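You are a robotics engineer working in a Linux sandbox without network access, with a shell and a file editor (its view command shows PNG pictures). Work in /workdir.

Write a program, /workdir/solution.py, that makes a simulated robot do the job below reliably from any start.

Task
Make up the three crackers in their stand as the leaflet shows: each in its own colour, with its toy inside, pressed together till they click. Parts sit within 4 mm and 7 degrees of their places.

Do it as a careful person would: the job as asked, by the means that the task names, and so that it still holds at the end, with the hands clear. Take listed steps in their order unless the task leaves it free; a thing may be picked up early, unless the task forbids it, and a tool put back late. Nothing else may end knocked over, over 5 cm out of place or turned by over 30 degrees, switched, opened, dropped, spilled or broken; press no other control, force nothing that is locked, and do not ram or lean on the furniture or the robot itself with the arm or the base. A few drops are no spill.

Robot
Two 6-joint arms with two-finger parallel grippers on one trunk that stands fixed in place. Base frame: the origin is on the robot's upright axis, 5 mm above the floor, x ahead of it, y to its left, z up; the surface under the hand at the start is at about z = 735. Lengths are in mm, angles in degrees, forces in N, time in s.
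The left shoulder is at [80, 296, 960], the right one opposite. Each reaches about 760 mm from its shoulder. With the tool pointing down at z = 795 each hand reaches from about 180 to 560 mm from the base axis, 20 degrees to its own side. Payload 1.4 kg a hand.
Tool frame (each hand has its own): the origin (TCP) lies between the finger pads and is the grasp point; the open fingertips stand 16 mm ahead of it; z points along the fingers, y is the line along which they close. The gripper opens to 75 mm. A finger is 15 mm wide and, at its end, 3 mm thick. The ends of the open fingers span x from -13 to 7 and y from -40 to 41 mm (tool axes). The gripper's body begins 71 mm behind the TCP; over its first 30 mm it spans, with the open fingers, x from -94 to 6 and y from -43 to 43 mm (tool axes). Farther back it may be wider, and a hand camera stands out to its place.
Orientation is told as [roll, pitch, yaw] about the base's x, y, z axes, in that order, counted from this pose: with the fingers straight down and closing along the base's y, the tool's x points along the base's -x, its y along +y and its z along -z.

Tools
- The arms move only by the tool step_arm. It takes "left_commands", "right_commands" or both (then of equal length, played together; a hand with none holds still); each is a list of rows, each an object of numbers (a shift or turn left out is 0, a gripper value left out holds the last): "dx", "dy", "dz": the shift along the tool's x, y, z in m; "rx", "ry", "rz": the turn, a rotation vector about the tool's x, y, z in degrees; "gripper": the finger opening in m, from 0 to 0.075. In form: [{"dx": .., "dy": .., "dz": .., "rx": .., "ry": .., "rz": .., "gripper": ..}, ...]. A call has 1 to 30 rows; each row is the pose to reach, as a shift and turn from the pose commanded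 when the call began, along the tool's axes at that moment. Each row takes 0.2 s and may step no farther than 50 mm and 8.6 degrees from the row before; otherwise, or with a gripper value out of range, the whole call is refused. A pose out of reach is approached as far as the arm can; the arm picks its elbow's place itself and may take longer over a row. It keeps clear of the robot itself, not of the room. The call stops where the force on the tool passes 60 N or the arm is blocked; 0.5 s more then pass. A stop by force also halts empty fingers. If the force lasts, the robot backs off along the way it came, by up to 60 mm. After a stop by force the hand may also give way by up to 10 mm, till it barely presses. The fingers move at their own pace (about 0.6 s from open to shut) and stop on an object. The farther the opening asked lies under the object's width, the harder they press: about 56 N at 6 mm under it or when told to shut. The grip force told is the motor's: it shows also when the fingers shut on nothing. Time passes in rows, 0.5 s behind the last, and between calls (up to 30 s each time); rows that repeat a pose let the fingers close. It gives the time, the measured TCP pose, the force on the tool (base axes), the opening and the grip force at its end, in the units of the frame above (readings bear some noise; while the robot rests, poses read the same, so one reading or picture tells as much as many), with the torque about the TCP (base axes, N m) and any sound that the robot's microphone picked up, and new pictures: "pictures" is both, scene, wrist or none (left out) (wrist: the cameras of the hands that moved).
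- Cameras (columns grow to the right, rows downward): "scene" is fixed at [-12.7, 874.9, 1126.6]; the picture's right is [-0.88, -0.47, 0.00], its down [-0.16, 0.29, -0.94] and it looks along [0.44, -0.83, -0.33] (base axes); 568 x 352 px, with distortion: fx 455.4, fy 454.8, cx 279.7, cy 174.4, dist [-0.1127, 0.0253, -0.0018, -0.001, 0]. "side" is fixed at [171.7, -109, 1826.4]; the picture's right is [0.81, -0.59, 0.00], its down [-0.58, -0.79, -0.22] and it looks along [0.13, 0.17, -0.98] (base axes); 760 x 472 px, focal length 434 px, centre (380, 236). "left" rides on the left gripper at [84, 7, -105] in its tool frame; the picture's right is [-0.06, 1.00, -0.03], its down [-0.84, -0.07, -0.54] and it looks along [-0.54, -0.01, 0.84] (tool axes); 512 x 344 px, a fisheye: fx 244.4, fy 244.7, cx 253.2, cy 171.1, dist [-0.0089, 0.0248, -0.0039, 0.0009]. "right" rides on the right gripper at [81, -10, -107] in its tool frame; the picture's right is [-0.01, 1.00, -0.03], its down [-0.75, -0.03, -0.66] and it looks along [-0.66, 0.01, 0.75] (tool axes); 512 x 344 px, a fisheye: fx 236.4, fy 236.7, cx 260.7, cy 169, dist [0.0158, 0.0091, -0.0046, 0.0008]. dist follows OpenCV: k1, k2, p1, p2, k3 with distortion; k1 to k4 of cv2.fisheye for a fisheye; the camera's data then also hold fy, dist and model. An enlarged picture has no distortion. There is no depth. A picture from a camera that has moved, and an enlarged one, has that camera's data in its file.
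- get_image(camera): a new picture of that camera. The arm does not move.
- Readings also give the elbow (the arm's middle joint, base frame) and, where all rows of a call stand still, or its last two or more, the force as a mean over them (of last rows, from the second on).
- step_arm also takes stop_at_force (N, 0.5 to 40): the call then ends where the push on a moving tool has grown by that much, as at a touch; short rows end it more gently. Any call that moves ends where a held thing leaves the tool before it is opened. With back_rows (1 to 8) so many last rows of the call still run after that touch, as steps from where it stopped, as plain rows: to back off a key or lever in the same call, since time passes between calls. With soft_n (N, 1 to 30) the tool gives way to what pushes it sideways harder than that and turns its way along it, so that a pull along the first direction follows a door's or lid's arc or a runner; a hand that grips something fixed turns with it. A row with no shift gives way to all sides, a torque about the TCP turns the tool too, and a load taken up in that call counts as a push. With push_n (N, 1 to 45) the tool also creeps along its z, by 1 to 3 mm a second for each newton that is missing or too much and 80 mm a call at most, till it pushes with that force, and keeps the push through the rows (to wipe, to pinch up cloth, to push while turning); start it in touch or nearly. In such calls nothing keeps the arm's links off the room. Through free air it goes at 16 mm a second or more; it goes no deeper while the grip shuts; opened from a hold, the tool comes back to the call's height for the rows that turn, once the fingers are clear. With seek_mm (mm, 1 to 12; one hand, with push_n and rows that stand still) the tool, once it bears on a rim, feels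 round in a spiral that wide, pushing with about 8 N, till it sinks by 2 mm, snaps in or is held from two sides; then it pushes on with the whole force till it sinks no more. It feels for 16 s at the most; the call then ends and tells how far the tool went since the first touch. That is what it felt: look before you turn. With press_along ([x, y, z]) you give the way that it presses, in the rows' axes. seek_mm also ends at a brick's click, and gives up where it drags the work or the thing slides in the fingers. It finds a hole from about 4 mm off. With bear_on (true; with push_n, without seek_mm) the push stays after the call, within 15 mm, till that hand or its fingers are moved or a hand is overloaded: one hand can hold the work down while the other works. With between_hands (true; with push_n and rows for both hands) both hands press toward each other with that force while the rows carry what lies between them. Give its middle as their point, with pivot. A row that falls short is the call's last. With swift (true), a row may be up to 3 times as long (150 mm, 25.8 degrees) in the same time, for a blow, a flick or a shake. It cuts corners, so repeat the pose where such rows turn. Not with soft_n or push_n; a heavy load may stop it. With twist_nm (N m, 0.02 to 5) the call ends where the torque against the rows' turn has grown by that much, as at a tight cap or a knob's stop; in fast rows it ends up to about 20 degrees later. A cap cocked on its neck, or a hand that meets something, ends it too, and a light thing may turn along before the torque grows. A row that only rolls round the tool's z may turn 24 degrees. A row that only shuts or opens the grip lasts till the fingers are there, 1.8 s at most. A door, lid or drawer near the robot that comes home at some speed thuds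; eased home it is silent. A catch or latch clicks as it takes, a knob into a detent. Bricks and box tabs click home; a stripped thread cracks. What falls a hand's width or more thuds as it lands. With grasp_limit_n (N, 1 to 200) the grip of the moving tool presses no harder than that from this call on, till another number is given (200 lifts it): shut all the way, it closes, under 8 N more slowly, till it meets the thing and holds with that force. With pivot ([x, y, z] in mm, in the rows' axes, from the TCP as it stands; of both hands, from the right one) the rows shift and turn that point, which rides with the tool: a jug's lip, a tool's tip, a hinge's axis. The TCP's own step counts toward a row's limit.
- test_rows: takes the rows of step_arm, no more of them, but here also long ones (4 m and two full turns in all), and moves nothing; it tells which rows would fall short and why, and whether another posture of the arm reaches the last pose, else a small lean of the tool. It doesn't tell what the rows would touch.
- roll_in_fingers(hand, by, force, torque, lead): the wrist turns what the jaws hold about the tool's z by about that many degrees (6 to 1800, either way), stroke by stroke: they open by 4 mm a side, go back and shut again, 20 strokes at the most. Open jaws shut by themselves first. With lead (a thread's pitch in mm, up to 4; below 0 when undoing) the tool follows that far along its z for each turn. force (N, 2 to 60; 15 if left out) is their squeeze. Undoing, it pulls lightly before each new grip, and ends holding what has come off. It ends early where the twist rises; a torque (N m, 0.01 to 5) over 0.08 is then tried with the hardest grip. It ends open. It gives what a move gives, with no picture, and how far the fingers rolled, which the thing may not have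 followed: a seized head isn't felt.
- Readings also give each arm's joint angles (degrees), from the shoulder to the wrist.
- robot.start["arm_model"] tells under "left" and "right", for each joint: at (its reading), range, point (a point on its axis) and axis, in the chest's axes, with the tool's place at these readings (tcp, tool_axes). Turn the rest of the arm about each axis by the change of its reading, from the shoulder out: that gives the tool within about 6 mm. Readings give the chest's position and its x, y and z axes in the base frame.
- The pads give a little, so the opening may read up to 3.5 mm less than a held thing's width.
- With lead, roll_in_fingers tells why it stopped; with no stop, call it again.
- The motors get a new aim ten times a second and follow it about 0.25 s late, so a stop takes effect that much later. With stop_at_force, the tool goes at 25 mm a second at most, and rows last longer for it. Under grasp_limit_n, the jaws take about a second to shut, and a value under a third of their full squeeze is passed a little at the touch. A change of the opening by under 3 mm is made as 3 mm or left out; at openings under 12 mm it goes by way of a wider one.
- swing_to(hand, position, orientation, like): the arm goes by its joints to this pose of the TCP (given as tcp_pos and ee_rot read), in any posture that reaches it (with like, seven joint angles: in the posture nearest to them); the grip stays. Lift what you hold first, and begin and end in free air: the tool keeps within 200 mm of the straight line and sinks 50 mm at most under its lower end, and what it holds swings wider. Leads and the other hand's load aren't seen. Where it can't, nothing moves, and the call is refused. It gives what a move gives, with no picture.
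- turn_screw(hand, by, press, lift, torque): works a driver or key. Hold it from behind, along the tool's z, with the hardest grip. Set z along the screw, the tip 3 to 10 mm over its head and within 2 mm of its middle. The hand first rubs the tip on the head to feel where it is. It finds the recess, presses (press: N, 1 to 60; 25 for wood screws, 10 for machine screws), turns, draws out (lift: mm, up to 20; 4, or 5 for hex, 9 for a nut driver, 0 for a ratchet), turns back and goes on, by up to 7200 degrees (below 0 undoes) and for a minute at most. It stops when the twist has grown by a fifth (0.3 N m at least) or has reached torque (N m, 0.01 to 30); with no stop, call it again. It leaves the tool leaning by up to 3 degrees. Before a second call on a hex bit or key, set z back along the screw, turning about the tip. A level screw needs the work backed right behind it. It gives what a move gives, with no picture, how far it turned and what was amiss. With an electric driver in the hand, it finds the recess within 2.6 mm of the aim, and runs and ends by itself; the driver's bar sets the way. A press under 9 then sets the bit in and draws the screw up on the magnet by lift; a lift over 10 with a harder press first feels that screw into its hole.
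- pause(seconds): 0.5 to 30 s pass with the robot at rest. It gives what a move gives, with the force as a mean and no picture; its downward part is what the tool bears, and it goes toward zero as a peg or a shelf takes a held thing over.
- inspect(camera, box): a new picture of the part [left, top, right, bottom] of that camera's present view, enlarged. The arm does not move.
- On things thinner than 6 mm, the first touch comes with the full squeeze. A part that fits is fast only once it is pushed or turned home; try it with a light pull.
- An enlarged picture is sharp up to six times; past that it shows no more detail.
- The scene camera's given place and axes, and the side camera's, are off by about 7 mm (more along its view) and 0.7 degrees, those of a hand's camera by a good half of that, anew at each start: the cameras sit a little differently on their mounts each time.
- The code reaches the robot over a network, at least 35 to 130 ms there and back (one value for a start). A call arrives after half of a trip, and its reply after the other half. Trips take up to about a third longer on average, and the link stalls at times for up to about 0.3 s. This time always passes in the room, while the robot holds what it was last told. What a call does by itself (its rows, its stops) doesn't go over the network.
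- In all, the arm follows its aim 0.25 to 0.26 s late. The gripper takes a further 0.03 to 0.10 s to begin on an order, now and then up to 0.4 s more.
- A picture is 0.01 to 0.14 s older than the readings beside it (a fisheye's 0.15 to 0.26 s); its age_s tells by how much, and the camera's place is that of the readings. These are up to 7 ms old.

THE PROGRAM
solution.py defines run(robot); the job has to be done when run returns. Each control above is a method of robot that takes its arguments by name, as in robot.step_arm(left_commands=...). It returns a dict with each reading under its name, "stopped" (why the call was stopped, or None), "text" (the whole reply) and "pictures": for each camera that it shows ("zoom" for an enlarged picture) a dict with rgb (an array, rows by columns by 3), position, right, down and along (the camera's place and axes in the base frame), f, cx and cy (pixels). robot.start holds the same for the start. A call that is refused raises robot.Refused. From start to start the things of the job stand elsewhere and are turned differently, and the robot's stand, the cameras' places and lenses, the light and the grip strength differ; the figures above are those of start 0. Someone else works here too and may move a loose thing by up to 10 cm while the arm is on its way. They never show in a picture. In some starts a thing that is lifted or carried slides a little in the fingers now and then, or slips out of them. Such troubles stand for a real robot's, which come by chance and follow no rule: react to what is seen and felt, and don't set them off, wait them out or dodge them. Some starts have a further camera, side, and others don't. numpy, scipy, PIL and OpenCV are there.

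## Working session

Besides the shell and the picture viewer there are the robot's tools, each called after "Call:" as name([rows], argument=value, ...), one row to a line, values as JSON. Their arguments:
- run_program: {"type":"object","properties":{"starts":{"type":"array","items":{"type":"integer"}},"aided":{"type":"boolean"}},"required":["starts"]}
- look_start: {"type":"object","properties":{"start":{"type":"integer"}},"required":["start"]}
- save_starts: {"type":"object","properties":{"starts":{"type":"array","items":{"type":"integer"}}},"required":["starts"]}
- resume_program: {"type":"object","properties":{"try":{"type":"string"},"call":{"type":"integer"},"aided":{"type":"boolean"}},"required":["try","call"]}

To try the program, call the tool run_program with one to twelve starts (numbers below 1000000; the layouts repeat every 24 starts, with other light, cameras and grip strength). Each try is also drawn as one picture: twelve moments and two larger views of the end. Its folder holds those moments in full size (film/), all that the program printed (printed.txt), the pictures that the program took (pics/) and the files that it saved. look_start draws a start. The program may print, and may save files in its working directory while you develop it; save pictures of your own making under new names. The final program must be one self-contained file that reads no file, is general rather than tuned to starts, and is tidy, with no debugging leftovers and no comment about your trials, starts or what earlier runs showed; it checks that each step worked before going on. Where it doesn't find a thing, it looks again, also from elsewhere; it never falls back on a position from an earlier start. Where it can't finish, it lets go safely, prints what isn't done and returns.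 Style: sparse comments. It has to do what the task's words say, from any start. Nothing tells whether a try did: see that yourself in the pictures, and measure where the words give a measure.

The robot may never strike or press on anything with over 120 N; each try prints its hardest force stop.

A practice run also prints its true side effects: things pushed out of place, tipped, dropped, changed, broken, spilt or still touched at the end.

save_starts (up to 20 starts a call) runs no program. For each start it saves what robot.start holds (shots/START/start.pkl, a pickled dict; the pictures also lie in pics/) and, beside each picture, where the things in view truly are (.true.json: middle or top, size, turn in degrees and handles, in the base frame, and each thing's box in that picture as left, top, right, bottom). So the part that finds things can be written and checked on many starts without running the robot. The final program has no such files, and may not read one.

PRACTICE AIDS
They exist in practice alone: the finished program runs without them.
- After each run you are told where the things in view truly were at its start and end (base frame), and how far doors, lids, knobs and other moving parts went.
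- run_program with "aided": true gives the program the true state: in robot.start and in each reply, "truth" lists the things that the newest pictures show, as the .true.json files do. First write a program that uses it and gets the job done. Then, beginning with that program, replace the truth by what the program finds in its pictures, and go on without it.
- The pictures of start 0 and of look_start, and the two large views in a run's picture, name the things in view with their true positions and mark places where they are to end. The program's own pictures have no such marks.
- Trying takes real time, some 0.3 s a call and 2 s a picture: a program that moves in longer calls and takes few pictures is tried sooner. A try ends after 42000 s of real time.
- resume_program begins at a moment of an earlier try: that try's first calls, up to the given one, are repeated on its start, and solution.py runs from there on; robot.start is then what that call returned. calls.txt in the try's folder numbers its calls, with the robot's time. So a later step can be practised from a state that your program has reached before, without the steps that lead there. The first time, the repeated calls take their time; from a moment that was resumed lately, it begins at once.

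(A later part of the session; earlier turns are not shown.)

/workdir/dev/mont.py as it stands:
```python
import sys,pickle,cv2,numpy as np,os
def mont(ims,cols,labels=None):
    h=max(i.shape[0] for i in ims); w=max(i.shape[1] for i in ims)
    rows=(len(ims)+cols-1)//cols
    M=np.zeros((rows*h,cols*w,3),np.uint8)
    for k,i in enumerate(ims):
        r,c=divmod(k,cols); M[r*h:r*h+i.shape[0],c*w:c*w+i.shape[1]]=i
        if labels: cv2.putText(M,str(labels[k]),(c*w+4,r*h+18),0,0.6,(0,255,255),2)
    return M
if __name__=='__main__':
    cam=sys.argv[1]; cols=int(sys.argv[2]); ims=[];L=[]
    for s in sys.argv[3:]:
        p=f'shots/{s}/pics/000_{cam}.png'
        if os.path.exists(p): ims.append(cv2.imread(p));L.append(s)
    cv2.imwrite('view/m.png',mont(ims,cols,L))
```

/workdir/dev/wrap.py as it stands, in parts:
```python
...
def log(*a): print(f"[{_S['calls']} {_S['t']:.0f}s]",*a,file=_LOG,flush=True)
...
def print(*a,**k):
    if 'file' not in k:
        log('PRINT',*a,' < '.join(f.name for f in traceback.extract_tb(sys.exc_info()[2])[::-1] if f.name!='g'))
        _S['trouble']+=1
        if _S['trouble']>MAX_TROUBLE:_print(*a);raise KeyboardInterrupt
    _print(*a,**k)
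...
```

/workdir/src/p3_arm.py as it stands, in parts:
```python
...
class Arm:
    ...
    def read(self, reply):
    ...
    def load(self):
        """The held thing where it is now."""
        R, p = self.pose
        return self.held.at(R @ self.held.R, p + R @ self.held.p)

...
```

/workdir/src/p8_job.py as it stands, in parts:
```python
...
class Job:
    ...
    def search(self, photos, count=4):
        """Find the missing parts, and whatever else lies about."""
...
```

```bash
cd /workdir && cat src/p2_fit.py dev/wrap.py dev/sm.py dev/mock.py
```

```text
# ---------------------------------------------------------------- pictures

# hue and its spread, least and most saturation
PAINTS = np.array([(357, 12, .35, 1), (140, 25, .28, 1), (218, 14, .35, 1), (41, 11, .42, 1), (35, 12, .2, .7),
                   (30, 16, .22, .9), (40, 12, .5, 1), (21, 8, .5, 1), (32, 16, .18, .9)])


def step_up(x):
    return .5 + .5 * np.tanh(x)


def likeness(rgb):
    """How well white-balanced colours match each paint, 0 to 1."""
    flat = np.ascontiguousarray(rgb, np.float32).reshape(-1, 1, 3)
    hue, saturation, value = cv2.cvtColor(flat, cv2.COLOR_RGB2HSV).transpose(2, 0, 1)
    saturation = saturation * value / (value + .04)
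    centre, spread, least, most = PAINTS.T.astype(np.float32)
    glare = np.clip((value - .9) * 3, 0, 1)
    off = (((hue - centre + 180) % 360 - 180) / (spread + 12 * glare * (saturation < .3))) ** 2
    match = step_up((saturation * (1 + glare * (least < .25)) - least) * 14) * step_up((most - saturation) * 14 + 2) / (1 + .3 * off * off)
    ivory = step_up((.38 - saturation) * 14) * step_up((value - .13) * 20)
    return np.hstack([match, ivory, step_up((.8 - value) * 6), ivory * 0]).reshape(rgb.shape[:-1] + (-1,))


class Photo:
    """An undistorted picture and the pose that it was taken from."""
    balls = ()

    def __init__(self, picture):
        self.rgb, self.f = picture["rgb"], picture["f"]
        self.centre = np.array([picture["cx"], picture["cy"]]) - .5
        self.R, self.p = camera_pose(picture)
        self.white = np.full(3, 180, np.float32)
        self.free = np.ones(self.rgb.shape[:2], bool)

    def paints(self):
        """The likeness of each pixel to each paint, 0 to 255. Only small round spots count as dark."""
        scale = min(1, 300 / self.f)
        smooth = cv2.GaussianBlur(cv2.resize(self.rgb / self.white, None, None, scale, scale, cv2.INTER_AREA), (0, 0), .7)
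        match, shade = likeness(smooth), np.log(smooth.mean(2) + .1)
        radii = np.round(np.hypot(*np.mgrid[-5:6, -5:6]))
        rings = np.max([cv2.erode(shade, np.uint8(radii == radius)) for radius in (2, 3, 4, 5)], 0)
        spots = np.clip((rings - shade - .025) * 20, 0, 1) * (rings > cv2.blur(shade, (31, 31)) - .2)
        spots = np.maximum(spots, .7 * cv2.dilate(spots, np.uint8(radii <= 1)))
        match[..., DARK] = spots * likeness(cv2.blur(smooth, (5, 5)))[..., IVORY]
        match[..., IVORY] *= (1 - match[..., DARK] ** 2) * step_up((shade - cv2.blur(shade, (9, 9))) * 20 + .6)
        return cv2.resize(np.uint8(match * 255), self.free.shape[::-1])

    def project(self, points):
        v = (points - self.p) @ self.R
        return v[..., :2] / np.maximum(v[..., 2:], 1) * self.f + self.centre, v[..., 2]

    def rays(self, pixels):
        """Directions in the camera's axes."""
        v = (pixels - self.centre) / self.f
        return unit(np.concatenate([v, np.ones(v.shape[:-1] + (1,))], -1))

    def lookup(self, points):
        """Rows and columns of points, and whether the picture shows them clear of the hand."""
        pixels, depth = self.project(points)
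        cells = np.round(pixels).astype(int)
        kept = np.clip(cells, 2, np.array(self.free.shape[::-1]) - 3)
        index = kept[..., 1], kept[..., 0]
        return index, (kept == cells).all(-1) & (depth > 20) & self.free[index]

    def colours(self, pixels):
        return cv2.remap(self.rgb.astype(np.float32), pixels.astype(np.float32), None, cv2.INTER_LINEAR,
                         borderMode=cv2.BORDER_REPLICATE) / self.white


def camera_pose(picture):
    u, _, vt = np.linalg.svd(np.c_[picture["right"], picture["down"], picture["along"]])
    return u @ vt, np.array(picture["position"], float)


def screened(points, eye, things, balls=()):
    """Which points are hidden from the eye by any of the things or balls."""
    rays, lengths = unit(points - eye), norm(points - eye)
    hidden = np.zeros(len(points), bool)
    if len(balls):
        centres = balls[:, :3] - eye
        along = np.clip(rays @ centres.T, 0, lengths[:, None] - 2)
        hidden = (norm(rays[:, None] * along[..., None] - centres) < balls[:, 3] + 1.5).any(1)
    for thing in things:
        along = rays @ (thing.p - eye)
        near = np.flatnonzero((norm(eye + rays * along[:, None] - thing.p) < thing.reach + 1) & ~hidden)
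        if len(near):
            depths = np.minimum(along[near, None] + np.arange(-thing.reach, thing.reach, 2), lengths[near, None] - 2)
            hidden[near] = thing.distance(eye + rays[near, None] * depths[..., None]).min(1) < .3
    return hidden


def find_edges(thing, photo, span, others):
    """Search across the expected outline. Gives its points and directions, and the best three offsets and strengths."""
    points, across, behind, ahead = thing.shape.outline(thing.local(photo.p))
    points, across = thing.world(points), across @ thing.R.T
    shown = photo.lookup(points)[1] & ~screened(points, photo.p, others, photo.balls)
    points, across, behind, ahead = points[shown], across[shown], behind[shown], ahead[shown]
    if not shown.any():
        return points, across, np.zeros((0, 3)), np.zeros((0, 3))
    pixel = 1 / np.median(norm(photo.project(points + across)[0] - photo.project(points)[0]))
    step = max(.6 * pixel, span / 45)
    offsets = np.arange(-int(span / step) - 6, int(span / step) + 7) * step
    colours = photo.colours(photo.project(points[:, None] + across[:, None] * offsets[:, None])[0])
    slope = norm(ndimage.gaussian_filter1d(np.sqrt(colours + .01), 1.3, axis=1, order=1))
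    match, rows = likeness(ndimage.uniform_filter1d(colours, 3, axis=1)), np.arange(len(points))[:, None]
    gloom = np.clip((.3 - ndimage.uniform_filter1d(colours, 3, axis=1).max(2)) * 4, 0, .6)
    a, b = (np.maximum(match[rows[:, 0], :, paint], gloom) for paint in (behind, ahead))
    plain = np.where(np.isin(np.minimum(behind, ahead), BOLD), .8, .4 * (np.minimum(behind, ahead) != IVORY))[:, None]
    a, b = np.where(behind[:, None] == AIR, 1 - plain * b, a), np.where(ahead[:, None] == AIR, 1 - plain * a, b)
    low, mid, high = slope[:, 3:-5], slope[:, 4:-4], slope[:, 5:-3]
    strength = (a[:, :-8] + .08) * (b[:, 8:] + .08) * mid ** 2 / (mid ** 2 + .016 ** 2) * (mid >= low) * (mid > high)
    best = np.argsort(-strength)[:, :3]
    low, mid, high = low[rows, best], mid[rows, best], high[rows, best]
    found = offsets[best + 4] + step * np.clip(.5 * (high - low) / (2 * mid - low - high + 1e-9), -.5, .5)
    return points, across, found, np.minimum(strength[rows, best] * 1.5, 1)


def fit(thing, photos, others=(), spans=(8, 4, 1.5), loose=(20,) * 6, axes=np.eye(3), sizing=1e-3, noise=.15):
    """Refine a pose on its edges. loose is the spread allowed along and about the axes, sizing that in per cent of size.
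    The result's support is the share of its visible outline that the photos bear out."""
    thing, moved, rng = thing.at(thing.R, thing.p), np.zeros(7), np.random.default_rng(0)
    basis = block_diag(axes, axes, 1)
    prior = basis @ np.diag(np.r_[loose, sizing] ** -2.) @ basis.T
    for span in spans:
        points, across, found, strength = map(np.concatenate, zip(*(find_edges(thing, p, span, others) for p in photos)))
        if len(points) < 20:
            thing.support = 0.
            break
        arm = points - thing.p
        J = np.c_[across, np.radians(np.cross(arm, across)), (arm * across).sum(1) / 100]

        def solve(weight, offsets):
            return np.linalg.solve((J.T * weight[:, None]) @ J + prior, ((weight * offsets) @ J - prior @ moved)[..., None])[..., 0]

        def match(changes, scale):
            fits = strength / (1 + ((found - (changes @ J.T)[..., None]) / scale) ** 2) ** 1.5
            return fits.max(2), found[np.arange(len(J)), fits.argmax(2)]

        drawn = strength * rng.random((60,) + strength.shape) ** 2
        chosen = rng.random(drawn.shape[:2]) < 12 * strength[:, 0] / (strength[:, 0].sum() + 1e-9)
        chosen[0] = False
        changes = solve(chosen / (span / 4) ** 2, found[np.arange(len(J)), drawn.argmax(2)])
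        changes[0] = 0
        for scale in np.geomspace(max(span / 4, noise), max(span / 14, noise * 1.5), 6):
            weight, offsets = match(changes, scale)
            changes = solve(weight / (3 * scale) ** 2, offsets)
        weight, offsets = match(changes, scale)
        best = (weight.sum(1) - 2 * ((moved + changes) @ prior * (moved + changes)).sum(1)).argmax()
        change = changes[best]
        moved += change
        thing.p, thing.R, thing.size = thing.p + change[:3], turn(change[3:6]) @ thing.R, thing.size * (1 + change[6] / 100)
        thing.support = np.mean(((abs(found - (J @ change)[:, None]) < 3 * noise) & (strength > .2)).any(1))
    return thing


def find_white(photos):
    """One camera's colour for white, from the pale parts of the table."""
    spots = lattice(np.arange(280, 700, 12), np.arange(-600, 600, 12), [745])
    colours = np.vstack([photo.rgb[index][shown] for photo in photos for index, shown in [photo.lookup(spots)]]) + 1.
    tints = colours / np.median(colours / colours.mean(1)[:, None], 0)
    pale = colours[tints.min(1) > .8 * tints.max(1)]
    sound = pale[pale.max(1) <= max(248, np.median(pale.max(1)))]
    white = sound[sound.mean(1) >= np.percentile(sound.mean(1), 65)].mean(0)
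    return np.float32(white / white.mean() * np.percentile(pale.mean(1), 85))


# ---------------------------------------------------------------- dev wrapper
import time,pickle,sys,traceback
np.set_printoptions(precision=1,suppress=True,linewidth=200)
_S=dict(n=0,calls=0,t=0,ph=0,T={},job=None,trouble=0)
_LOG=open('log.txt','w')
def log(*a): print(f"[{_S['calls']} {_S['t']:.0f}s]",*a,file=_LOG,flush=True)
def tname(kind,c): return 'cracker stand' if kind=='stand' else {'red':'wooden die','green':'little brass bell','blue':'toy toadstool'}[c] if kind=='toy' else f'{c} cracker {kind}'
class _Robot:
    def __init__(s,r): s.r=r;s.start=r.start;s.Refused=r.Refused
    def __getattr__(s,n):
        def f(**k):
            _S['calls']+=1
            try:o=getattr(s.r,n)(**k)
            except s.Refused as e:log('REFUSED',n,e);raise
            _S['t']=o.get('t',_S['t'])
            for t in o.get('truth') or []:_S['T'][t['name']]=t
            if o.get('stopped'):log('STOPPED',o['stopped'])
            for l in o['text'].split('\n'):
                if any(w in l for w in('click','thud','sound','crack ','heard')):log('SOUND',l[:150])
            return o
        return f
def _overlay(ph,things,others):
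    im=ph.rgb[:,:,::-1].copy()
    for t in things:
        P,_,d,w=find_edges(t,ph,1,[o for o in others if o.key!=t.key])
        for u,k in zip(ph.project(P)[0],((w>.2)&(abs(d)<.45)).any(1)): cv2.circle(im,tuple(np.round(u).astype(int).tolist()),2,(255,255,0) if k else (255,0,255),-1)
    return im
def _keep(ph):
    if not hasattr(ph,'id'):
        _S['ph']+=1;ph.id=_S['ph'];cv2.imwrite(f'p{ph.id:03d}.png',np.dstack([ph.rgb[:,:,::-1],ph.free*np.uint8(55)+np.uint8(200)]))
    return dict(id=ph.id,f=ph.f,centre=ph.centre,R=ph.R,p=ph.p.copy(),white=ph.white,balls=ph.balls)
def _t(t): return (t.kind,t.colour,t.size,t.R,t.p.copy())
_FITS=[]
_fit=fit
def fit(thing,photos,others=(),*a,**k):
    others=list(others);r=_fit(thing,photos,others,*a,**k);who=sys._getframe(1).f_code.co_name
    if who!='judge' or photos[0].f>400:
        _FITS.append((who,_t(thing),[_keep(p) for p in photos],[_t(o) for o in others],a,k,_t(r),r.support))
        log(f'   fit#{len(_FITS)-1} {who} {thing} n{len(photos)} s{r.support:.2f} d{r.p-thing.p} a{norm(turn_of(twist_between(thing,r))):.1f} tilt{angle(r.axis,Z):.1f}')
    return r
def _true(key):
    T=_S['T'];b=('stand','') if key[0]=='foot' else ('tube' if key[0]=='crown' else 'foot',key[1])
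    if tname(*key) in T and tname(*b) in T:
        t,u=T[tname(*key)],T[tname(*b)];d=np.array(t['centre'])-u['centre'];s=_S['job'].room.size
        if key[0]=='foot':d=d-spin(Z,u['yaw'])@[(COLOURS.index(key[1])-1)*88*s,6*s,0]
        d[2]-=s*{'foot':31,'toy':33+shape_of(*key).height/2,'tube':65.7,'crown':65.7}[key[0]];return f"TRUE {d} tilt {t['tilt']} base {u['centre']} {u['tilt']}"
    return ''
def _wrap(cls,name,before=None,after=None):
    f=getattr(cls,name)
    def g(s,*a,**k):
        if before:before(s,*a,**k)
        r=f(s,*a,**k)
        if after:after(s,r,*a,**k)
        return r
    setattr(cls,name,g)
def _dump():
    pickle.dump(_FITS,open('fits.pkl','wb'))
def _state(s,photos=()):
    r=s.room;_S['n']+=1
    pickle.dump(dict(things=[_t(t) for t in r.things.values()],room={k:v for k,v in vars(r).items() if k not in('arms','things')},done=set(s.done),clicked=set(s.clicked),click_force=s.click_force,photos=[_keep(p) for p in photos],
        arms=[{k:(_t(v) if k=='held' and v else v) for k,v in vars(a).items() if k not in('robot','reply','lens')} for a in s.arms]),open(f'state{_S["n"]:02d}.pkl','wb'));_dump();return f'state{_S["n"]}'
def _things(s,*a,**k): log('THINGS',' | '.join(f'{t} {t.p.round()} t{angle(t.axis,Z):.0f} m{t.merit:.2f}' for t in s.room.things.values() if t.key not in s.done),'size %.3f floor %.1f'%(s.room.size,s.room.floor),'done',len(s.done))
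_wrap(Job,'search',lambda s,p,*a,**k:log('SEARCH',_state(s,p)),_things)
_wrap(Job,'step',lambda s:log('STEP',_state(s)))
_wrap(Job,'grasp',lambda s,p:log('== GRASP',p.thing,p.arm.hand,'cost %.1f'%p.cost,'final',p.final,'lean %.0f'%angle(p.R[:,2],-Z),'open %.0f'%p.opening),lambda s,r,p:log('  grasped',r,'gap',p.arm.gap,'of %.1f'%(2*p.thing.radius),p.arm.force))
_wrap(Job,'sight',None,lambda s,r,arm,w,*a:log('  sight',np.array(offset(arm.load,r)),arm.load.p-r.p,_true(r.key),'lean %.0f'%angle(arm.pose[0][:,2],-Z),'watch',w and np.array([norm(v:=w.camera(w.joints)[1]-r.p),90-angle(v,Z),(heading(v)-heading(arm.camera(arm.joints)[1]-r.p))%180]).round()))
_wrap(Job,'lower',None,lambda s,r,arm,g,h,*a,**k:log('  lower %.1f'%h if a else '  ease %.1f'%h,np.array(offset(arm.load,g)),'F',arm.force))
_wrap(Arm,'press',None,lambda s,r,R,p,pt,F,**k:log('  press %.0f'%F,s.pose[1]-p,'tilt %.1f'%norm(turn_of(s.pose[0]@R.T)),'F',s.force,'gap',s.gap))
_wrap(Job,'check',None,lambda s,r,arm,w,g,*a:log('  CHECK',g,g.key in s.done,'clicked',g.key in s.clicked,_true(g.key)))
_wrap(Job,'set_down',lambda s,arm,rest=None:log('  SET DOWN',rest and rest.p,_state(s)))
_wrap(Job,'tamp',lambda s,t:log('== TAMP',t))
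_wrap(Job,'press_home',lambda s,arm,*a:log('  tamping',arm.hand,'lean %.0f'%angle(arm.pose[0][:,2],-Z),arm.q))
_wrap(Job,'compare',None,lambda s,r,*a:sys._getframe(2).f_code.co_name=='check' and log('  final',np.array(offset(*r))))
_print=print
def print(*a,**k):
    if 'file' not in k:
        log('PRINT',*a,' < '.join(f.name for f in traceback.extract_tb(sys.exc_info()[2])[::-1] if f.name!='g'))
        _S['trouble']+=1
        if _S['trouble']>MAX_TROUBLE:_print(*a);raise KeyboardInterrupt
    _print(*a,**k)
_run=run
MAX_TROUBLE=3
def run(robot):
    t0=time.time();_wrap(Job,'__init__',None,lambda s,*a:_S.update(job=s))
    try:_run(_Robot(robot))
    except BaseException:log(traceback.format_exc());_print(traceback.format_exc()[-80:])
    _dump();log('END real %.0f cpu %.0f'%(time.time()-t0,time.process_time()))
import sys,glob,re
for f in sorted(g for a in sys.argv[1:] for g in glob.glob(f'/workdir/runs/{a}*/log.txt')):
    out=[];snd='';lo=1
    for l in open(f):
        m=re.match(r'\[(\d+) (\d+)s\] +(.*)',l)
        if not m:continue
        c,t,l=m.groups()
        if m:=re.match(r'== GRASP (.*) (left|right) cost (\S+) final (\w+) lean (\d+)',l):
            n=m[1].split();n=n[0][0]+n[1][:2].capitalize() if len(n)>1 else n[0][:4]
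            out.append(f' | {n}{"*"*(m[4]!="True")} ')
        elif l.startswith('grasped False'):out.append('moved')
        elif l.startswith('ease'):out.append('e')
        elif l.startswith('== TAMP'):out.append(' T')
        elif l.startswith('SOUND'):
            snd=l.split()[-1]
            if snd!='snap':out.append(f'<{snd}@{c}>')
            else:out.append('s');sc=c
        elif l.startswith('press') and snd=='snap' and c==sc:out.append(l.split()[1]);snd=''
        elif l.startswith('final'):
            v=[float(x) for x in re.findall(r'-?\d+\.?\d*',l)]
            if v[0]>1.6 or v[2]>1.3 or abs(v[1])>2.6:out.append(f' {v}')
        elif l.startswith('PRINT'):out.append(f' !!@{c} '+l[6:].replace('Looking again: ','').replace('; the commanded pose is now the measured one','').replace('arm was stopped: stopped in row','')[:130])
        elif l.startswith('fit#'):
            m=re.match(r'fit#(\d+) (\w+) .* s(\d\.\d+) ',l)
            if m and float(m[3])<.55 and m[2]!='judge':out.append(f'(#{m[1]} {m[2][:7]} {m[3]})')
        elif l.startswith('sight') and l.endswith('None'):out.append('N')
        elif l.startswith(('END','REFUSED')):out.append(f' {l} t{t}')
    print(f.split('/')[-2],''.join(out))
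import lib
from lib import *
import tr,traceback,collections
from t_plan import wedge
class Mock:
    class Refused(Exception):pass
    def __init__(s,n):
        s.start=tr.start(n);s.d={k:v for k,v in s.start.items() if k!='pictures'};s.d['stopped']=None;s.n=0;s.ph=0;s.t=0
        s.P={h:(Rotation.from_euler('xyz',s.d[h+'_ee_rot'],degrees=True).as_matrix()@DOWN,np.array(s.d[h+'_tcp_pos'])) for h in SIDE}
    def swing_to(s,**k):return dict(s.d)
    def step_arm(s,**k):
        s.n+=1;h='left' if 'left_commands' in k else 'right';rows=k[h+'_commands'];r=rows[-1];R,p=s.P[h];s.t+=.6+.2*len(rows)
        R,p=s.P[h]=R@turn([r['rx'],r['ry'],r['rz']]),p+R@[r['dx'],r['dy'],r['dz']]*1000;a=joints_for(h,R,p);g=SIDE[h]
        s.d.update({h+'_tcp_pos':p,h+'_ee_rot':Rotation.from_matrix(R@DOWN).as_euler('xyz',degrees=True),h+'_joint angles':[g*a[0],a[1],0,a[2],a[3],90+g*a[4],g*a[5]],'text':''})
        if 'gripper' in r:s.d[h+'_finger_gap']=r['gripper']*1000 or (44 if k.get('grasp_limit_n',0)>SQUEEZE['toy'] else 20)
        return dict(s.d)
    def inspect(s,**k):
        s.ph+=1;return {'pictures':{'zoom':dict(rgb=np.zeros((32,32,3),np.uint8),f=20,cx=16,cy=16,right=X,down=Y,along=Z,position=X)}}
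def ffit(t,*a,**k):t=t.at(t.R,t.p);t.support=t.merit=.9;return t
lib.fit=lib.judge=ffit;lib.FRICTION*=.01
def press(s,*a,**k):s.sounds.add('click')
Arm.press=press
def truth(n):
    if n==12:return cached(36)[3]
    return tr.truth(n)
def setup(n):
    T=truth(n);rb=Mock(n if n!=12 else 0);job=Job(rb);room=job.room;b=T['cracker board']
    room.floor=b['foot_top_z'][1];room.mat=spin(Z,b['yaw'])[:2,:2],np.array(b['centre'][:2]),np.array(b['size'][:2])/2
    room.leaflets=[wedge(T['cracker leaflet'],room.floor)] if 'cracker leaflet' in T else []
    for k in KEYS:
        t=tthings(T,*k)[int(os.environ.get('FLIP',0))*-1];room.add(t);room.size=t.size
    return rb,job
if __name__=='__main__':
  for n in map(int,sys.argv[1:]):
    rb,job=setup(n);t0=time.time();out=[]
    G=job.grasp;S=job.sight
    def grasp(p):out.append(f'{p.thing.kind[:2]}{p.cost:.0f}'+'*'*(not p.final));return G(p)
    def sight(a,w,*x):
        if not w:out[-1]+='!'
        return S(a,w,*x)
    H=job.press_home
    def ph(a,t,w):
        out.append('T%.0f/%.0f'%(angle(a.pose[0][:,2],-Z),norm((jacobian(a.hand,a.joints,top_of(t))[:,2]*36*57.3/STIFFNESS)[3:])));return H(a,t,w)
    job.grasp=grasp;job.sight=sight;job.press_home=ph
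    sg=min(job.room.clearance(a,placed(hand_balls(a,75),*a.forward(np.linspace(u,v,12)))).min() for a in job.arms[:0] for u,v in zip(mirrored(a,SURVEY),mirrored(a,SURVEY)[1:])) if 0 else 0
    try:
        for _ in range(32):
            if len(job.done)<12:job.step();job.park(*job.arms)
    except Exception as e:out.append(traceback.format_exc()[-500:] if not isinstance(e,Trouble) else str(e)+str([f.name for f in traceback.extract_tb(e.__traceback__)][1:]))
    print(n,len(job.done),'cpu %.0f calls %d t %.0f'%(time.time()-t0,rb.n,rb.t),' '.join(out),flush=True)
```

```bash
cd /workdir && ls runs | tail -8; f=runs/014_start0*/log.txt; grep -n -B7 -A7 'fit#186 ' $f | cut -c1-220; echo; grep -n -B5 -A6 'fit#328 ' $f | cut -c1-220
```

```text
012_start2
012_start3
012_start7
013_start7
014_start0
014_start10
014_start2
014_start7
304-[532 816s]   press 30 [  1.1   2.  -10.1] tilt 0.6 F [ 1.3 -0.6 25. ] gap 41.0
305-[533 818s]   press 33 [  0.8   2.  -15.3] tilt 0.7 F [-0.1  1.  25.5] gap 41.0
306-[534 818s]   press 23 [ 1.2  0.7 -8.2] tilt 0.5 F [-2.5  1.3 18. ] gap 41.4
307-[535 820s]   press 13 [-0.5 -0.5 -6.8] tilt 0.5 F [-2.3  0.8  8.3] gap 41.4
308-[536 821s]   press 5 [-4.5  0.4 -4.6] tilt 0.8 F [-3.4  0.2  1.4] gap 42.1
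309-[537 822s]   press 0 [-2.3 -4.  -0.8] tilt 1.7 F [3.8 0.4 0.3] gap 42.1
310-[543 827s]    fit#185 compare red tube n1 s0.96 d[7.9 9.1 7.9] a0.5 tilt0.5
311:[543 827s]    fit#186 compare red foot n1 s0.03 d[-0.2  0.2 -0.1] a0.0 tilt0.7
312-[543 827s]    fit#187 compare red tube n1 s0.94 d[1.  0.3 2.2] a0.5 tilt0.5
313-[543 827s]    fit#188 compare red foot n1 s0.70 d[1.2 0.4 0.2] a0.1 tilt0.6
314-[543 827s]   final [0.2 1.8 0.3]
315-[543 827s]   CHECK red tube False clicked False TRUE [-1.   0.   1.5] tilt 0 base [597.0, 255.0, 788.0] 0
316-[545 838s] STEP state14
317-[545 838s] == TAMP red tube
318-[549 850s]    fit#189 tamp red tube n1 s0.98 d[4.5 6.8 3. ] a0.4 tilt0.2

612-[975 1461s]   press 21 [-0.3  0.  -5. ] tilt 0.1 F [-2.2  0.  16.9] gap 18.4
613-[976 1462s]   press 12 [ 0.1  0.  -4.3] tilt 0.3 F [-4.6  0.6  6.6] gap 18.4
614-[977 1463s]   press 4 [ 2.5 -0.2 -0.6] tilt 1.1 F [-3.9  0.  -0.3] gap 18.4
615-[978 1464s]   press 0 [10.5 -1.9  7.4] tilt 3.4 F [-3.4  0.5 -1.1] gap 18.4
616-[984 1470s]    fit#327 compare green crown n1 s0.78 d[9.6 7.7 5.1] a0.5 tilt0.5
617:[984 1470s]    fit#328 compare green tube n1 s0.06 d[ 1.1 -1.   0.3] a0.0 tilt0.1
618-[984 1470s]    fit#329 compare green crown n1 s0.64 d[ 1.  -0.6  0.1] a0.5 tilt0.5
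619-[984 1470s]    fit#330 compare green tube n1 s0.62 d[-0.7 -1.6  0.6] a0.1 tilt0.1
620-[984 1470s]   final [ 0.6 -0.3  0.4]
621-[984 1470s]   CHECK green crown True clicked True TRUE [ 0.   0.  -0.5] tilt 0 base [556.0, 171.0, 859.0] 0
622-[986 1480s] STEP state24
623-[986 1480s] == GRASP red crown right cost 13.0 final False lean 50 open 66
```

```bash
cd /workdir && f=$(ls runs/014_start0*/log.txt); sed -n '286,304p;318,345p' $f | cut -c1-150; echo; sed -n '597,612p' $f | cut -c1-150; sed -n '533,545p' runs/014_start0/calls.txt | cut -c1-250
```

```text
[493 762s]    fit#181 compare red tube n1 s0.89 d[1.2 1.9 2.2] a0.1 tilt0.1
[493 762s]    fit#182 compare red foot n1 s0.72 d[ 1.2  1.1 -0.9] a0.1 tilt0.6
[493 762s]   final [0.2 1.6 0.2]
[493 762s]   CHECK red tube False clicked False TRUE [1.  0.  1.5] tilt 0 base [597.0, 256.0, 788.0] 0
[495 772s] STEP state13
[495 772s] == TAMP red tube
[500 785s]    fit#183 tamp red tube n1 s0.98 d[7.3 9.  4. ] a0.6 tilt0.4
[512 796s]    fit#184 tamp red tube n1 s0.97 d[ 0.1 -0.4  0.5] a0.1 tilt0.3
[522 806s]   tamping left lean 25 [-3.2 51.7 41.3 61.2  9.3 28.7]
[523 807s]   press 3 [-0.8  0.2 -3.4] tilt 0.4 F [-2.1 -0.2  1.3] gap 42.1
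[524 808s]   press 6 [ 0.1  0.9 -3.8] tilt 0.4 F [ 5.  -0.8  5.7] gap 42.1
[525 809s]   press 9 [ 0.3  1.6 -5.1] tilt 0.5 F [-2.5  0.9  4. ] gap 41.8
[526 810s]   press 12 [ 1.1  1.2 -5.5] tilt 0.4 F [ 2.  -0.2 10.1] gap 41.8
[527 812s]   press 15 [ 0.6  1.3 -6.1] tilt 0.4 F [-0.5  0.2 10.2] gap 41.8
[528 812s]   press 18 [-0.1  1.2 -6.5] tilt 0.4 F [-0.3  0.  14.1] gap 41.8
[529 814s]   press 21 [ 2.1  2.  -7.3] tilt 0.8 F [ 2.7  0.6 18.3] gap 41.0
[530 814s]   press 24 [ 1.5  2.  -7.7] tilt 0.8 F [ 0.   0.2 18.4] gap 41.0
[531 816s]   press 27 [ 0.8  2.1 -9.7] tilt 0.6 F [-1.8  0.  19.9] gap 41.0
[532 816s]   press 30 [  1.1   2.  -10.1] tilt 0.6 F [ 1.3 -0.6 25. ] gap 41.0
[549 850s]    fit#189 tamp red tube n1 s0.98 d[4.5 6.8 3. ] a0.4 tilt0.2
[553 854s]    fit#190 tamp red tube n1 s0.98 d[-0.5 -1.3  1. ] a0.2 tilt0.3
[563 864s]   tamping left lean 25 [-4.  49.5 45.7 57.9  7.5 23.9]
[564 865s]   press 3 [-2.2 -0.  -0.8] tilt 0.6 F [-2.3  0.2  0.2] gap 42.1
[565 866s]   press 6 [-2.8  0.1 -4.1] tilt 0.8 F [-3.7  0.2  4.5] gap 42.1
[566 867s]   press 9 [-2.6  0.1 -4.4] tilt 0.6 F [ 2.7 -0.8  9. ] gap 42.1
[567 868s]   press 12 [-1.8 -0.1 -4.5] tilt 0.5 F [-3.  -0.2  7.6] gap 42.1
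[568 869s]   press 15 [-1.5 -0.1 -4.8] tilt 0.5 F [-4.9  0.6 10.9] gap 42.1
[569 870s] SOUND heard: snap
[569 870s]   press 18 [-1.5 -0.1 -6.5] tilt 0.4 F [-1.6 -0.1 16.6] gap 42.1
[570 871s]   press 21 [-0.9 -0.1 -6.4] tilt 0.5 F [ 0.1 -0.2 19.2] gap 42.1
[571 872s]   press 24 [-2.2 -0.3 -8.5] tilt 0.8 F [-0.5 -1.  21.8] gap 42.1
[572 873s]   press 17 [-0.5 -0.5 -6.3] tilt 0.2 F [-2.5  0.2 16. ] gap 42.1
[573 874s]   press 10 [-1.8 -0.3 -6.1] tilt 0.3 F [-1.5  0.4 10.4] gap 42.1
[574 875s]   press 4 [ 0.2 -0.3 -4.4] tilt 0.1 F [-0.2 -1.   2. ] gap 42.1
[575 876s]   press 0 [ 6.4 -0.6 -2.6] tilt 1.7 F [-0.3  0.3 -0.6] gap 42.1
[581 883s]    fit#191 compare red tube n1 s0.95 d[4.4 6.4 4.9] a0.4 tilt0.4
[581 883s]    fit#192 compare red foot n1 s0.62 d[5.6 5.8 0.5] a0.1 tilt0.7
[581 883s]    fit#193 compare red tube n1 s0.92 d[1.  0.5 1.4] a0.2 tilt0.2
[581 883s]    fit#194 compare red foot n1 s0.70 d[ 0.2 -0.6  0.7] a0.1 tilt0.7
[581 883s]   final [0.2 1.4 0.2]
[581 883s]   CHECK red tube True clicked True TRUE [0.  0.  0.5] tilt 0 base [597.0, 256.0, 788.0] 0
[583 893s] STEP state15
[583 893s] == GRASP green tube left cost 6.8 final True lean 20 open 66
[586 902s]    fit#195 grasp green tube n1 s0.81 d[ 0.8 -0.4  0.1] a1.0 tilt98.7
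[589 908s]   grasped True gap 46.1 of 48.3 [-0.5  0.1  0.5]
[592 911s]    fit#196 feel green tube n1 s0.82 d[ 0.3 -0.2  0.1] a0.8 tilt99.3
[599 928s]    fit#197 feel green tube n1 s0.81 d[0.1 0.  0.1] a0.1 tilt1.3

[951 1430s] == TAMP green crown
[955 1440s]    fit#325 tamp green crown n1 s0.83 d[7.4 6.1 3.2] a0.4 tilt0.3
[959 1444s]    fit#326 tamp green crown n1 s0.88 d[-2.7 -2.8 -0.5] a0.4 tilt0.1
[964 1449s]   tamping left lean 25 [-14.8  42.   45.5  64.4   2.8  12.7]
[965 1450s]   press 3 [-3.8  1.2 -0.7] tilt 1.0 F [ 2.  -0.7  0.3] gap 18.4
[966 1452s]   press 6 [-4.2  1.1 -2.4] tilt 1.2 F [ 4.2 -1.1  5.5] gap 18.4
[967 1452s]   press 9 [-4.   0.9 -3. ] tilt 1.1 F [0.1 0.3 6.3] gap 18.4
[968 1454s]   press 12 [-2.6  0.5 -3. ] tilt 0.6 F [ 2.   0.4 10.7] gap 18.4
[969 1454s]   press 15 [-2.2  0.4 -3.1] tilt 0.4 F [ 1.9 -0.2 12.3] gap 18.4
[970 1456s]   press 18 [-3.2  0.4 -4.1] tilt 0.5 F [ 0.6  0.  16. ] gap 18.4
[971 1457s] SOUND heard: snap
[971 1457s]   press 21 [-2.4  0.4 -5.1] tilt 0.7 F [-3.4  0.4 14.9] gap 18.4
[972 1458s]   press 24 [-2.   0.3 -5.4] tilt 0.7 F [-3.4  1.8 18.1] gap 18.4
[973 1459s]   press 27 [-2.5  0.1 -6.8] tilt 0.8 F [-4.   0.7 22.7] gap 18.4
[974 1460s]   press 30 [-3.   0.2 -9.1] tilt 0.9 F [-3.   0.8 23.4] gap 18.4
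[975 1461s]   press 21 [-0.3  0.  -5. ] tilt 0.1 F [-2.2  0.  16.9] gap 18.4
533 817.5 s step_arm
534 818.5 s step_arm
535 819.6 s step_arm
536 820.6 s step_arm
537 821.6 s step_arm
538 823.6 s step_arm
539 825.6 s step_arm
540 826.4 s step_arm
541 826.5 s inspect
542 827.3 s step_arm
543 827.4 s inspect
544 834.4 s step_arm
545 838.3 s step_arm
```

```bash
cd /workdir && for r in 0 2 7 10; do echo start $r; python - $r <<'P'
import re,sys,numpy as np
L=open(f'/workdir/runs/014_start{sys.argv[1]}/log.txt').read().split('\n');out=[]
for i,l in enumerate(L):
    if '== GRASP' in l or '== TAMP' in l:
        m=re.search(r'd\[(.*?)\]',L[i+1])
        if not m:continue
        h=re.search(r'(left|right)',l if 'GRASP' in l else L[i+3]);h=h[1][0] if h else '?'
        out.append(('G' if 'GRASP' in l else 'T')+h+str(np.round(np.array(m[1].split(),float)).astype(int).tolist()).replace(' ',''))
print(' '.join(out))
P
done; cd dev; python - <<'P'
from lib import *
import pickle
for s in 0,2:
  d=pickle.load(open(f'../runs/014_start{s}/state13.pkl','rb'))
  for a in d['arms']:print(s,a['hand']);print(np.round(a['errors'],2).tolist())
  print([(t[0],t[1],t[4].round()) for t in d['things'] if t[0] in('foot','stand')])
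P
cat ../src/p4_calib.py
```

```text
start 0
Gl[0,-1,0] Gl[0,1,0] Gl[-1,0,0] Gl[0,1,0] Gl[0,2,-1] Gr[0,1,0] Gr[1,-1,0] Gl[0,-1,0] Gl[0,-1,0] Tl[7,9,4] Tl[4,7,3] Gl[1,0,0] Tl[5,3,2] Tl[-1,3,1] Gl[-1,-1,0] Tl[2,0,2] Gr[1,-1,1] Tl[2,2,1] Gr[1,-1,1] Tl[7,6,3] Gr[-2,-1,0] Gl[1,4,-2] Tl[7,8,4] Tl[5,5,4] Tl[5,5,4] Tl[6,6,4]
start 2
Gl[0,0,0] Gl[0,0,0] Gl[0,0,0] Gr[1,0,0] Gr[1,0,0] Gr[0,0,0] Gr[-2,-1,0] Gr[1,-2,3] Tr[0,0,1] Gl[0,0,1] Tr[0,-1,1] Gl[0,-1,1] Tr[1,-1,0] Gr[0,0,1] Tr[0,-3,2] Gr[0,0,0] Tr[0,-2,2] Gr[3,0,0] Tr[0,-1,1]
start 7
Gl[0,0,1] Gl[1,0,0] Gl[0,1,0] Gr[0,0,-1] Gl[0,0,0] Gl[0,-2,0] Gl[1,-2,0] Gl[1,0,0] Gl[1,0,0] Tl[0,0,0] Gl[0,-1,1] Tl[0,0,1] Gl[1,0,0] Tl[-1,1,1] Gl[1,1,0] Tl[0,1,1] Gr[0,-1,0] Tl[0,0,1] Gl[-1,-1,1] Tl[0,0,1]
start 10
Gl[0,0,-1] Gr[1,0,-1] Gl[0,0,0] Gr[0,0,0] Gr[0,-1,0] Gr[0,-1,0] Gl[1,1,-1] Tl[0,1,-1] Gl[8,0,0] Gl[0,1,-1] Tr[0,-2,-1] Gl[1,1,-1] Tr[1,-2,-1] Gr[0,0,-1] Tr[0,-1,0] Gr[1,0,-2] Gl[3,-11,0]
0 left
[[0.99, 0.42, 1.07, 2.51, 2.95, -1.59], [0.0, 0.04, 0.04, 0.37, 0.52, 0.0], [0.13, 0.0, 0.0, 0.11, 0.1, 0.0], [0.09, 0.27, -0.52, 1.73, 2.01, -2.25], [-0.0, -1.3, 0.0, 6.93, 1.91, -1.49]]
0 right
[[0.43, 0.04, 0.61, -0.85, 0.86, 1.59], [0.0, 0.04, 0.04, 0.43, 0.6, 0.0], [0.15, -0.0, 0.0, 0.09, 0.12, 0.0], [-0.07, -0.1, 0.04, -3.32, 0.04, 3.62], [0.08, -0.9, 0.0, -6.93, -1.91, 1.48]]
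[('stand', '', array([540., 174., 755.])), ('foot', 'red', array([589., 255., 788.])), ('foot', 'green', array([546., 173., 787.])), ('foot', 'blue', array([504.,  87., 788.]))]
2 left
[[0.29, 0.49, 0.33, 2.04, -1.01, 1.97], [0.0, 0.04, 0.03, 0.37, 0.58, 0.0], [0.14, 0.0, 0.0, 0.08, 0.1, 0.0], [0.05, 0.05, -0.19, -0.1, -6.43, 2.41], [0.02, -1.54, 0.0, 7.06, -1.43, -2.47]]
2 right
[[1.15, -0.03, -0.05, -2.39, 1.69, -1.15], [0.0, 0.04, 0.04, 0.32, 0.57, 0.0], [0.13, -0.0, -0.0, 0.08, 0.12, 0.0], [0.25, -0.06, 0.16, 8.78, -0.9, -6.94], [0.11, -0.66, 0.0, -7.06, 1.43, 2.47]]
[('stand', '', array([410., -56., 762.])), ('foot', 'blue', array([324., -52., 793.])), ('foot', 'green', array([409., -62., 792.])), ('foot', 'red', array([493., -73., 792.]))]


# ---------------------------------------------------------------- calibration

def find_features(photo):
    """Rays and codes of the corners in a photo, as it is and as it would look from straight above."""
    sift, rays, codes = cv2.SIFT_create(1500, contrastThreshold=.012), [], []
    grey, clear = cv2.cvtColor(photo.rgb, cv2.COLOR_RGB2GRAY), cv2.erode(photo.free.astype(np.uint8), np.ones((21, 21)))
    K = np.array([[photo.f, 0, photo.centre[0]], [0, photo.f, photo.centre[1]], [0, 0, 1]])
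    for warp, size in (np.eye(3), grey.shape[::-1]), (K @ photo.R.T @ np.c_[Y, X, [130, -750, 755] - photo.p], (1500, 700)):
        image, mask = (cv2.warpPerspective(a, warp, size, flags=cv2.INTER_LINEAR | cv2.WARP_INVERSE_MAP, borderMode=border)
                       for a, border in ((grey, cv2.BORDER_REPLICATE), (clear, cv2.BORDER_CONSTANT)))
        keys, code = sift.detectAndCompute(image, cv2.erode(mask, np.ones((9, 9))))
        if keys:
            v = np.array([key.pt + (1.25,) for key in keys]) @ warp.T - warp.sum(1) / 4
            rays.append(photo.rays(v[:, :2] / v[:, 2:])[v[:, 2] > 0])
            codes.append(np.sqrt(code / code.sum(1)[:, None])[v[:, 2] > 0])
    return np.vstack(rays + [np.zeros((0, 3))]), np.vstack(codes + [np.zeros((0, 128), np.float32)])


def track_features(photos, features, tolerance):
    """Points seen in several photos. Gives them and, per sighting, the photo, the point and the ray."""
    (rays, codes), links = zip(*features), [np.zeros((2, 0), int)]
    first, directions = np.cumsum([0] + [len(r) for r in rays]), [np.float32(r @ p.R.T) for r, p in zip(rays, photos)]
    for i, j in itertools.combinations(np.flatnonzero(np.diff(first) > 20), 2):
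        base = unit(photos[j].p - photos[i].p)
        possible = abs(unit(np.cross(base, directions[i])) @ directions[j].T) < np.radians(tolerance)
        alike = codes[i] @ codes[j].T * (possible & ((directions[i] @ base)[:, None] > directions[j] @ base))
        b, best, mutual = alike.argmax(1), alike.max(1), alike.max(0)
        alike[np.arange(len(b)), b] = 0
        a = np.flatnonzero((1 - best < np.minimum(.5 * (1 - alike.max(1)), .06)) & (mutual[b] == best))
        links.append(np.array([a + first[i], b[a] + first[j]]))
    links, rays, directions = np.hstack(links), np.vstack(rays), np.vstack(directions)
    view = np.repeat(np.arange(len(photos)), np.diff(first))
    track = connected_components(sparse.coo_matrix((np.ones(links.shape[1]), links), (len(rays),) * 2), False)[1]
    eyes, points, sightings = np.array([photo.p for photo in photos])[view], [], []
    for label in np.flatnonzero(np.bincount(track) >= 2):
        k = np.flatnonzero(track == label)
        k = k[np.unique(view[k], return_index=True)[1]]
        across = np.eye(3) - directions[k, :, None] * directions[k, None, :]
        if np.linalg.eigvalsh(across.sum(0))[0] > .005:
            point = np.linalg.solve(across.sum(0), apply(across, eyes[k]).sum(0))
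            if angle(point - eyes[k], directions[k]).max() < tolerance and norm(point - eyes[k]).min() > 100:
                sightings += [(i, len(points)) for i in k]
                points.append(point)
    if len(points) < 30:
        raise Trouble("the cameras show too little to find the arms' errors")
    k, point = np.array(sightings).T
    return np.array(points), view[k], point, rays[k]


def find_fingertips(photos):
    """The open fingertips in the tool frame, and the rays along which these photos of one hand show them."""
    photo, (R, p) = photos[0], photos[0].arm.bracket()
    bright = np.sort([shot.rgb.max(2) for shot in photos], axis=0)[-2:].mean(0).astype(np.float32)
    fine = cv2.resize(bright, None, fx=4, fy=4, interpolation=cv2.INTER_CUBIC)
    tips, pixels = np.array([[5.5, side * (photo.gap / 2 + 1.6), 15.3] for side in (-1, 1)]), []
    for v in (tips - p) @ R:
        corner = ((v[:2] / v[2] * photo.f + photo.centre) * 4).astype(int) - 120
        patch = fine[corner[1]:corner[1] + 240, corner[0]:corner[0] + 240]
        dark, ground = np.percentile(patch, 1), np.median(patch)
        for _ in range(2):
            labels = ndimage.label(patch < (dark + ground) / 2)[0]
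            cells = np.argwhere(labels == np.bincount(labels[-1], minlength=2)[1:].argmax() + 1)
            if len(cells) < 100 or cells[0, 0] < 16:
                return tips[:0], tips[:0]
            row, column = cells[0, 0], cells[cells[:, 0] < cells[0, 0] + 8, 1].mean()
            ground = patch[row - 12, int(column)]
        pixels.append((corner + [column + .5, row]) / 4 - .5)
    return tips, photo.rays(np.array(pixels))


def calibrate(arms, photos):
    """Find both arms' errors, and the photos' poses, from how the photos agree. Gives the points seen."""
    features = [find_features(photo) for photo in photos]
    owner = np.array([arms.index(photo.arm) for photo in photos])
    tips = [find_fingertips([photo for photo in photos if photo.arm is arm]) for arm in arms]
    spread = np.r_[np.tile(ERROR_SPREAD.ravel(), 2), np.tile(np.repeat([.06, .3], 3), len(photos))]
    x, count = np.zeros(len(spread)), ERROR_SPREAD.size

    def model(x):
        errors, shakes = USUAL_ERRORS + x[:2 * count].reshape(2, -1, 6), x[2 * count:].reshape(-1, 6)
        R, p = map(np.array, zip(*(photo.arm.camera(true_joints(photo.arm.hand, photo.q, photo.slack, errors[k]), errors[k])
                                   for k, photo in zip(owner, photos))))
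        misses = []
        for arm, error, (places, seen) in zip(arms, errors, tips):
            bracket_R, bracket_p = arm.bracket(error)
            misses.append(500 * (unit(places - bracket_p) @ bracket_R - seen).ravel())
        return turn(shakes[:, :3]) @ R, p + shakes[:, 3:], misses, errors

    for k in range(22):
        R, p, misses, _ = model(x)
        if k in (0, 10, 16):
            for photo, pose in zip(photos, zip(R, p)):
                photo.R, photo.p = pose
            points, view, point, rays = track_features(photos, features, {0: 12, 10: 1.5, 16: .5}[k])
            trials = [model(x + .01 * np.r_[step, step, np.zeros(6 * len(photos))]) for step in np.eye(count)]
            pose_J = np.stack([np.c_[turn_of(t[0] @ inverse(R)), t[1] - p] * 100 for t in trials], 2)
            pose_J = np.concatenate([pose_J, np.tile(np.eye(6), (len(photos), 1, 1))], 2)
            tip_J = sparse.block_diag([np.stack([(t[2][i] - misses[i]) * 100 for t in trials], 1) for i in (0, 1)]).tocsr()
            tip_J.resize(tip_J.shape[0], len(x) + points.size)
        offset, seen = points[point] - p[view], apply(R[view], rays)
        along = unit(offset)
        miss = 340 * (along - seen)
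        weight = (1 + (norm(miss) / max(.6, 25 * .65 ** k)) ** 2) ** -.5
        point_J = (np.eye(3) - along[:, :, None] * along[:, None]) / norm(offset)[:, None, None]
        turn_J = np.radians(inverse(np.cross(seen[:, None], np.eye(3))))
        blocks = np.concatenate([np.concatenate([turn_J, -point_J], 2) @ pose_J[view], point_J], 2)
        columns = np.c_[owner[view, None] * count + np.arange(count), 2 * count + view[:, None] * 6 + np.arange(6),
                        len(x) + point[:, None] * 3 + np.arange(3)]
        J = sparse.csr_matrix(((340 * blocks * weight[:, None, None]).ravel(), np.repeat(columns, 3, 0).ravel(),
                               np.arange(3 * len(view) + 1) * columns.shape[1]), (3 * len(view), tip_J.shape[1]))
        J, residual = sparse.vstack([J, tip_J], "csr"), np.concatenate([(miss * weight[:, None]).ravel(), *misses])
        A, B = J[:, :len(x)], J[:, len(x):]
        own = (B.T @ B + 1e-5 * sparse.eye(points.size)).tobsr((3, 3))
        own.data, shared, pull = np.linalg.inv(own.data), (B.T @ A).toarray(), B.T @ residual
        change = np.linalg.solve((A.T @ A).toarray() + np.diag(spread ** -2.) - shared.T @ (own @ shared),
                                 A.T @ residual + x / spread ** 2 - shared.T @ (own @ pull))
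        x, points = x - change, points - (own @ (pull - shared @ change)).reshape(-1, 3)
    if np.median(norm(miss)) > 2:
        raise Trouble("the photos do not agree on the arms' errors")
    R, p, _, errors = model(x)
    for arm, error in zip(arms, errors):
        arm.errors, arm.white = error, find_white([photo for photo in photos if photo.arm is arm])
    for k, photo in enumerate(photos):
        photo.arm.register(photo)
        photo.R, photo.p = R[k], p[k]
    scatter = 1 - norm(np.stack([np.bincount(point, a) for a in along.T], 1)) / np.bincount(point)
    return points[(ndimage.maximum(norm(miss), point, np.arange(len(points))) < 2) & (scatter > .01)]
```

```bash
cd /workdir && f=runs/014_start0/log.txt; grep -A16 '== GRASP' $f | grep -E 'GRASP|compare|sight' | cut -c1-150 | awk '/GRASP/{n=0} {if(n++<6)print}' | sed 's/fit#[0-9]* compare//; s/^\[[0-9]* [0-9]*s\]//; s/tilt[0-9.]*$//' | grep -v sight | head -64
```

```text
 == GRASP blue foot left cost 3.9 final True lean 10 open 66
     blue foot n1 s0.88 d[ 0.  0. -0.] a0.0 
     stand n1 s0.84 d[ 0.5 -0.1  0.2] a0.1 
     blue foot n1 s0.77 d[ 0.2  1.4 -0.8] a0.4 
     stand n1 s0.70 d[-0.1 -0.8 -0.4] a0.1 
 == GRASP green foot left cost 3.9 final True lean 20 open 66
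     green foot n1 s0.85 d[-0. -0. -0.] a0.0 
     stand n1 s0.82 d[-0.3 -0.1 -0. ] a0.2 
     green foot n1 s0.77 d[0.8 3.  1. ] a0.4 
     stand n1 s0.85 d[0.9 2.5 0.4] a0.5 
 == GRASP red foot left cost 4.1 final True lean 20 open 66
     red foot n1 s0.96 d[-0.  0.  0.] a0.0 
     stand n1 s0.83 d[-0.1 -1.1  0.4] a0.1 
     red foot n1 s0.84 d[-1.1  3.7  1.6] a0.1 
     stand n1 s0.90 d[-1.   3.2  1.2] a0.3 
 == GRASP toadstool left cost 4.1 final True lean 20 open 45
     toadstool n1 s0.98 d[ 0. -0. -0.] a0.0 
     blue foot n1 s0.92 d[-0.3  0.6  0.3] a0.0 
     toadstool n1 s0.91 d[ 0.5 -0.2  1.6] a0.8 
     blue foot n1 s0.76 d[1.1 0.4 0.9] a0.1 
 == GRASP bell left cost 8.6 final True lean 49 open 45
 == GRASP bell right cost 14.4 final True lean 50 open 45
     bell n1 s0.81 d[ 0.1  0.1 -0. ] a0.1 
     green foot n1 s0.67 d[-0.1  0.3  2.4] a0.0 
     bell n1 s0.73 d[-1.9  1.4 -1.2] a0.8 
     green foot n1 s0.82 d[-0.2  1.2  0.6] a0.1 
 == GRASP die right cost 15.7 final False lean 2 open 40
 == GRASP die left cost 6.8 final True lean 20 open 40
     die n1 s1.00 d[-0.  0. -0.] a0.1 
     red foot n1 s0.95 d[3.1 1.2 1.1] a0.1 
     die n1 s0.66 d[-1.7  0.4  2.3] a0.4 
     red foot n1 s0.77 d[1.3 1.3 1.1] a0.2 
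 == GRASP red tube left cost 5.1 final True lean 40 open 66
     red tube n1 s0.85 d[-0.4  0.2 -0.1] a0.4 
     red foot n1 s0.95 d[-1.7 -0.3 -0.7] a0.1 
     red tube n1 s0.78 d[1.  2.3 0.2] a0.4 
     red foot n1 s0.76 d[ 1.1  0.  -0.9] a0.1 
 == GRASP green tube left cost 6.8 final True lean 20 open 66
     green tube n1 s0.81 d[-0.  0. -0.] a0.0 
     green foot n1 s0.91 d[-2.  -0.7  0.2] a0.1 
     green tube n1 s0.86 d[-0.7  2.6  2.5] a1.4 
     green foot n1 s0.64 d[-1.4  2.2  1.8] a0.1 
 == GRASP blue tube left cost 7.1 final True lean 40 open 66
     blue tube n1 s0.97 d[-0. -0.  0.] a0.0 
     blue foot n1 s0.58 d[1.  1.8 0.7] a0.0 
     blue tube n1 s0.71 d[-1.8 -0.   2.5] a0.7 
     blue foot n1 s0.67 d[0. 2. 1.] a0.1 
 == GRASP blue crown right cost 5.7 final True lean 23 open 66
     blue crown n1 s0.70 d[-0.  0. -0.] a0.0 
     blue tube n1 s0.89 d[ 0.1 -0.7  0.1] a0.1 
     blue crown n1 s0.74 d[-0.8 -0.6 -1.8] a0.5 
     blue tube n1 s0.79 d[-1.2 -1.7 -1.3] a0.2 
 == GRASP green crown right cost 7.5 final True lean 1 open 66
     green crown n1 s0.80 d[ 0.  0. -0.] a0.0 
     green tube n1 s0.96 d[-0.1 -0.7  1.1] a0.1 
     green crown n1 s0.87 d[-0.9  0.2 -3.3] a0.3 
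     green tube n1 s0.75 d[-3.8 -1.5 -1.9] a0.1 
 == GRASP red crown right cost 13.0 final False lean 50 open 66
 == GRASP red crown left cost 4.6 final True lean 30 open 66
     red crown n1 s0.77 d[-0. -0.  0.] a0.0 
     red tube n1 s0.81 d[-0.5 -0.7  1.5] a0.1 
     red crown n1 s0.72 d[-3.5 -0.9 -2.3] a0.6 
     red tube n1 s0.79 d[-4.4 -0.5 -1.5] a0.2 
```

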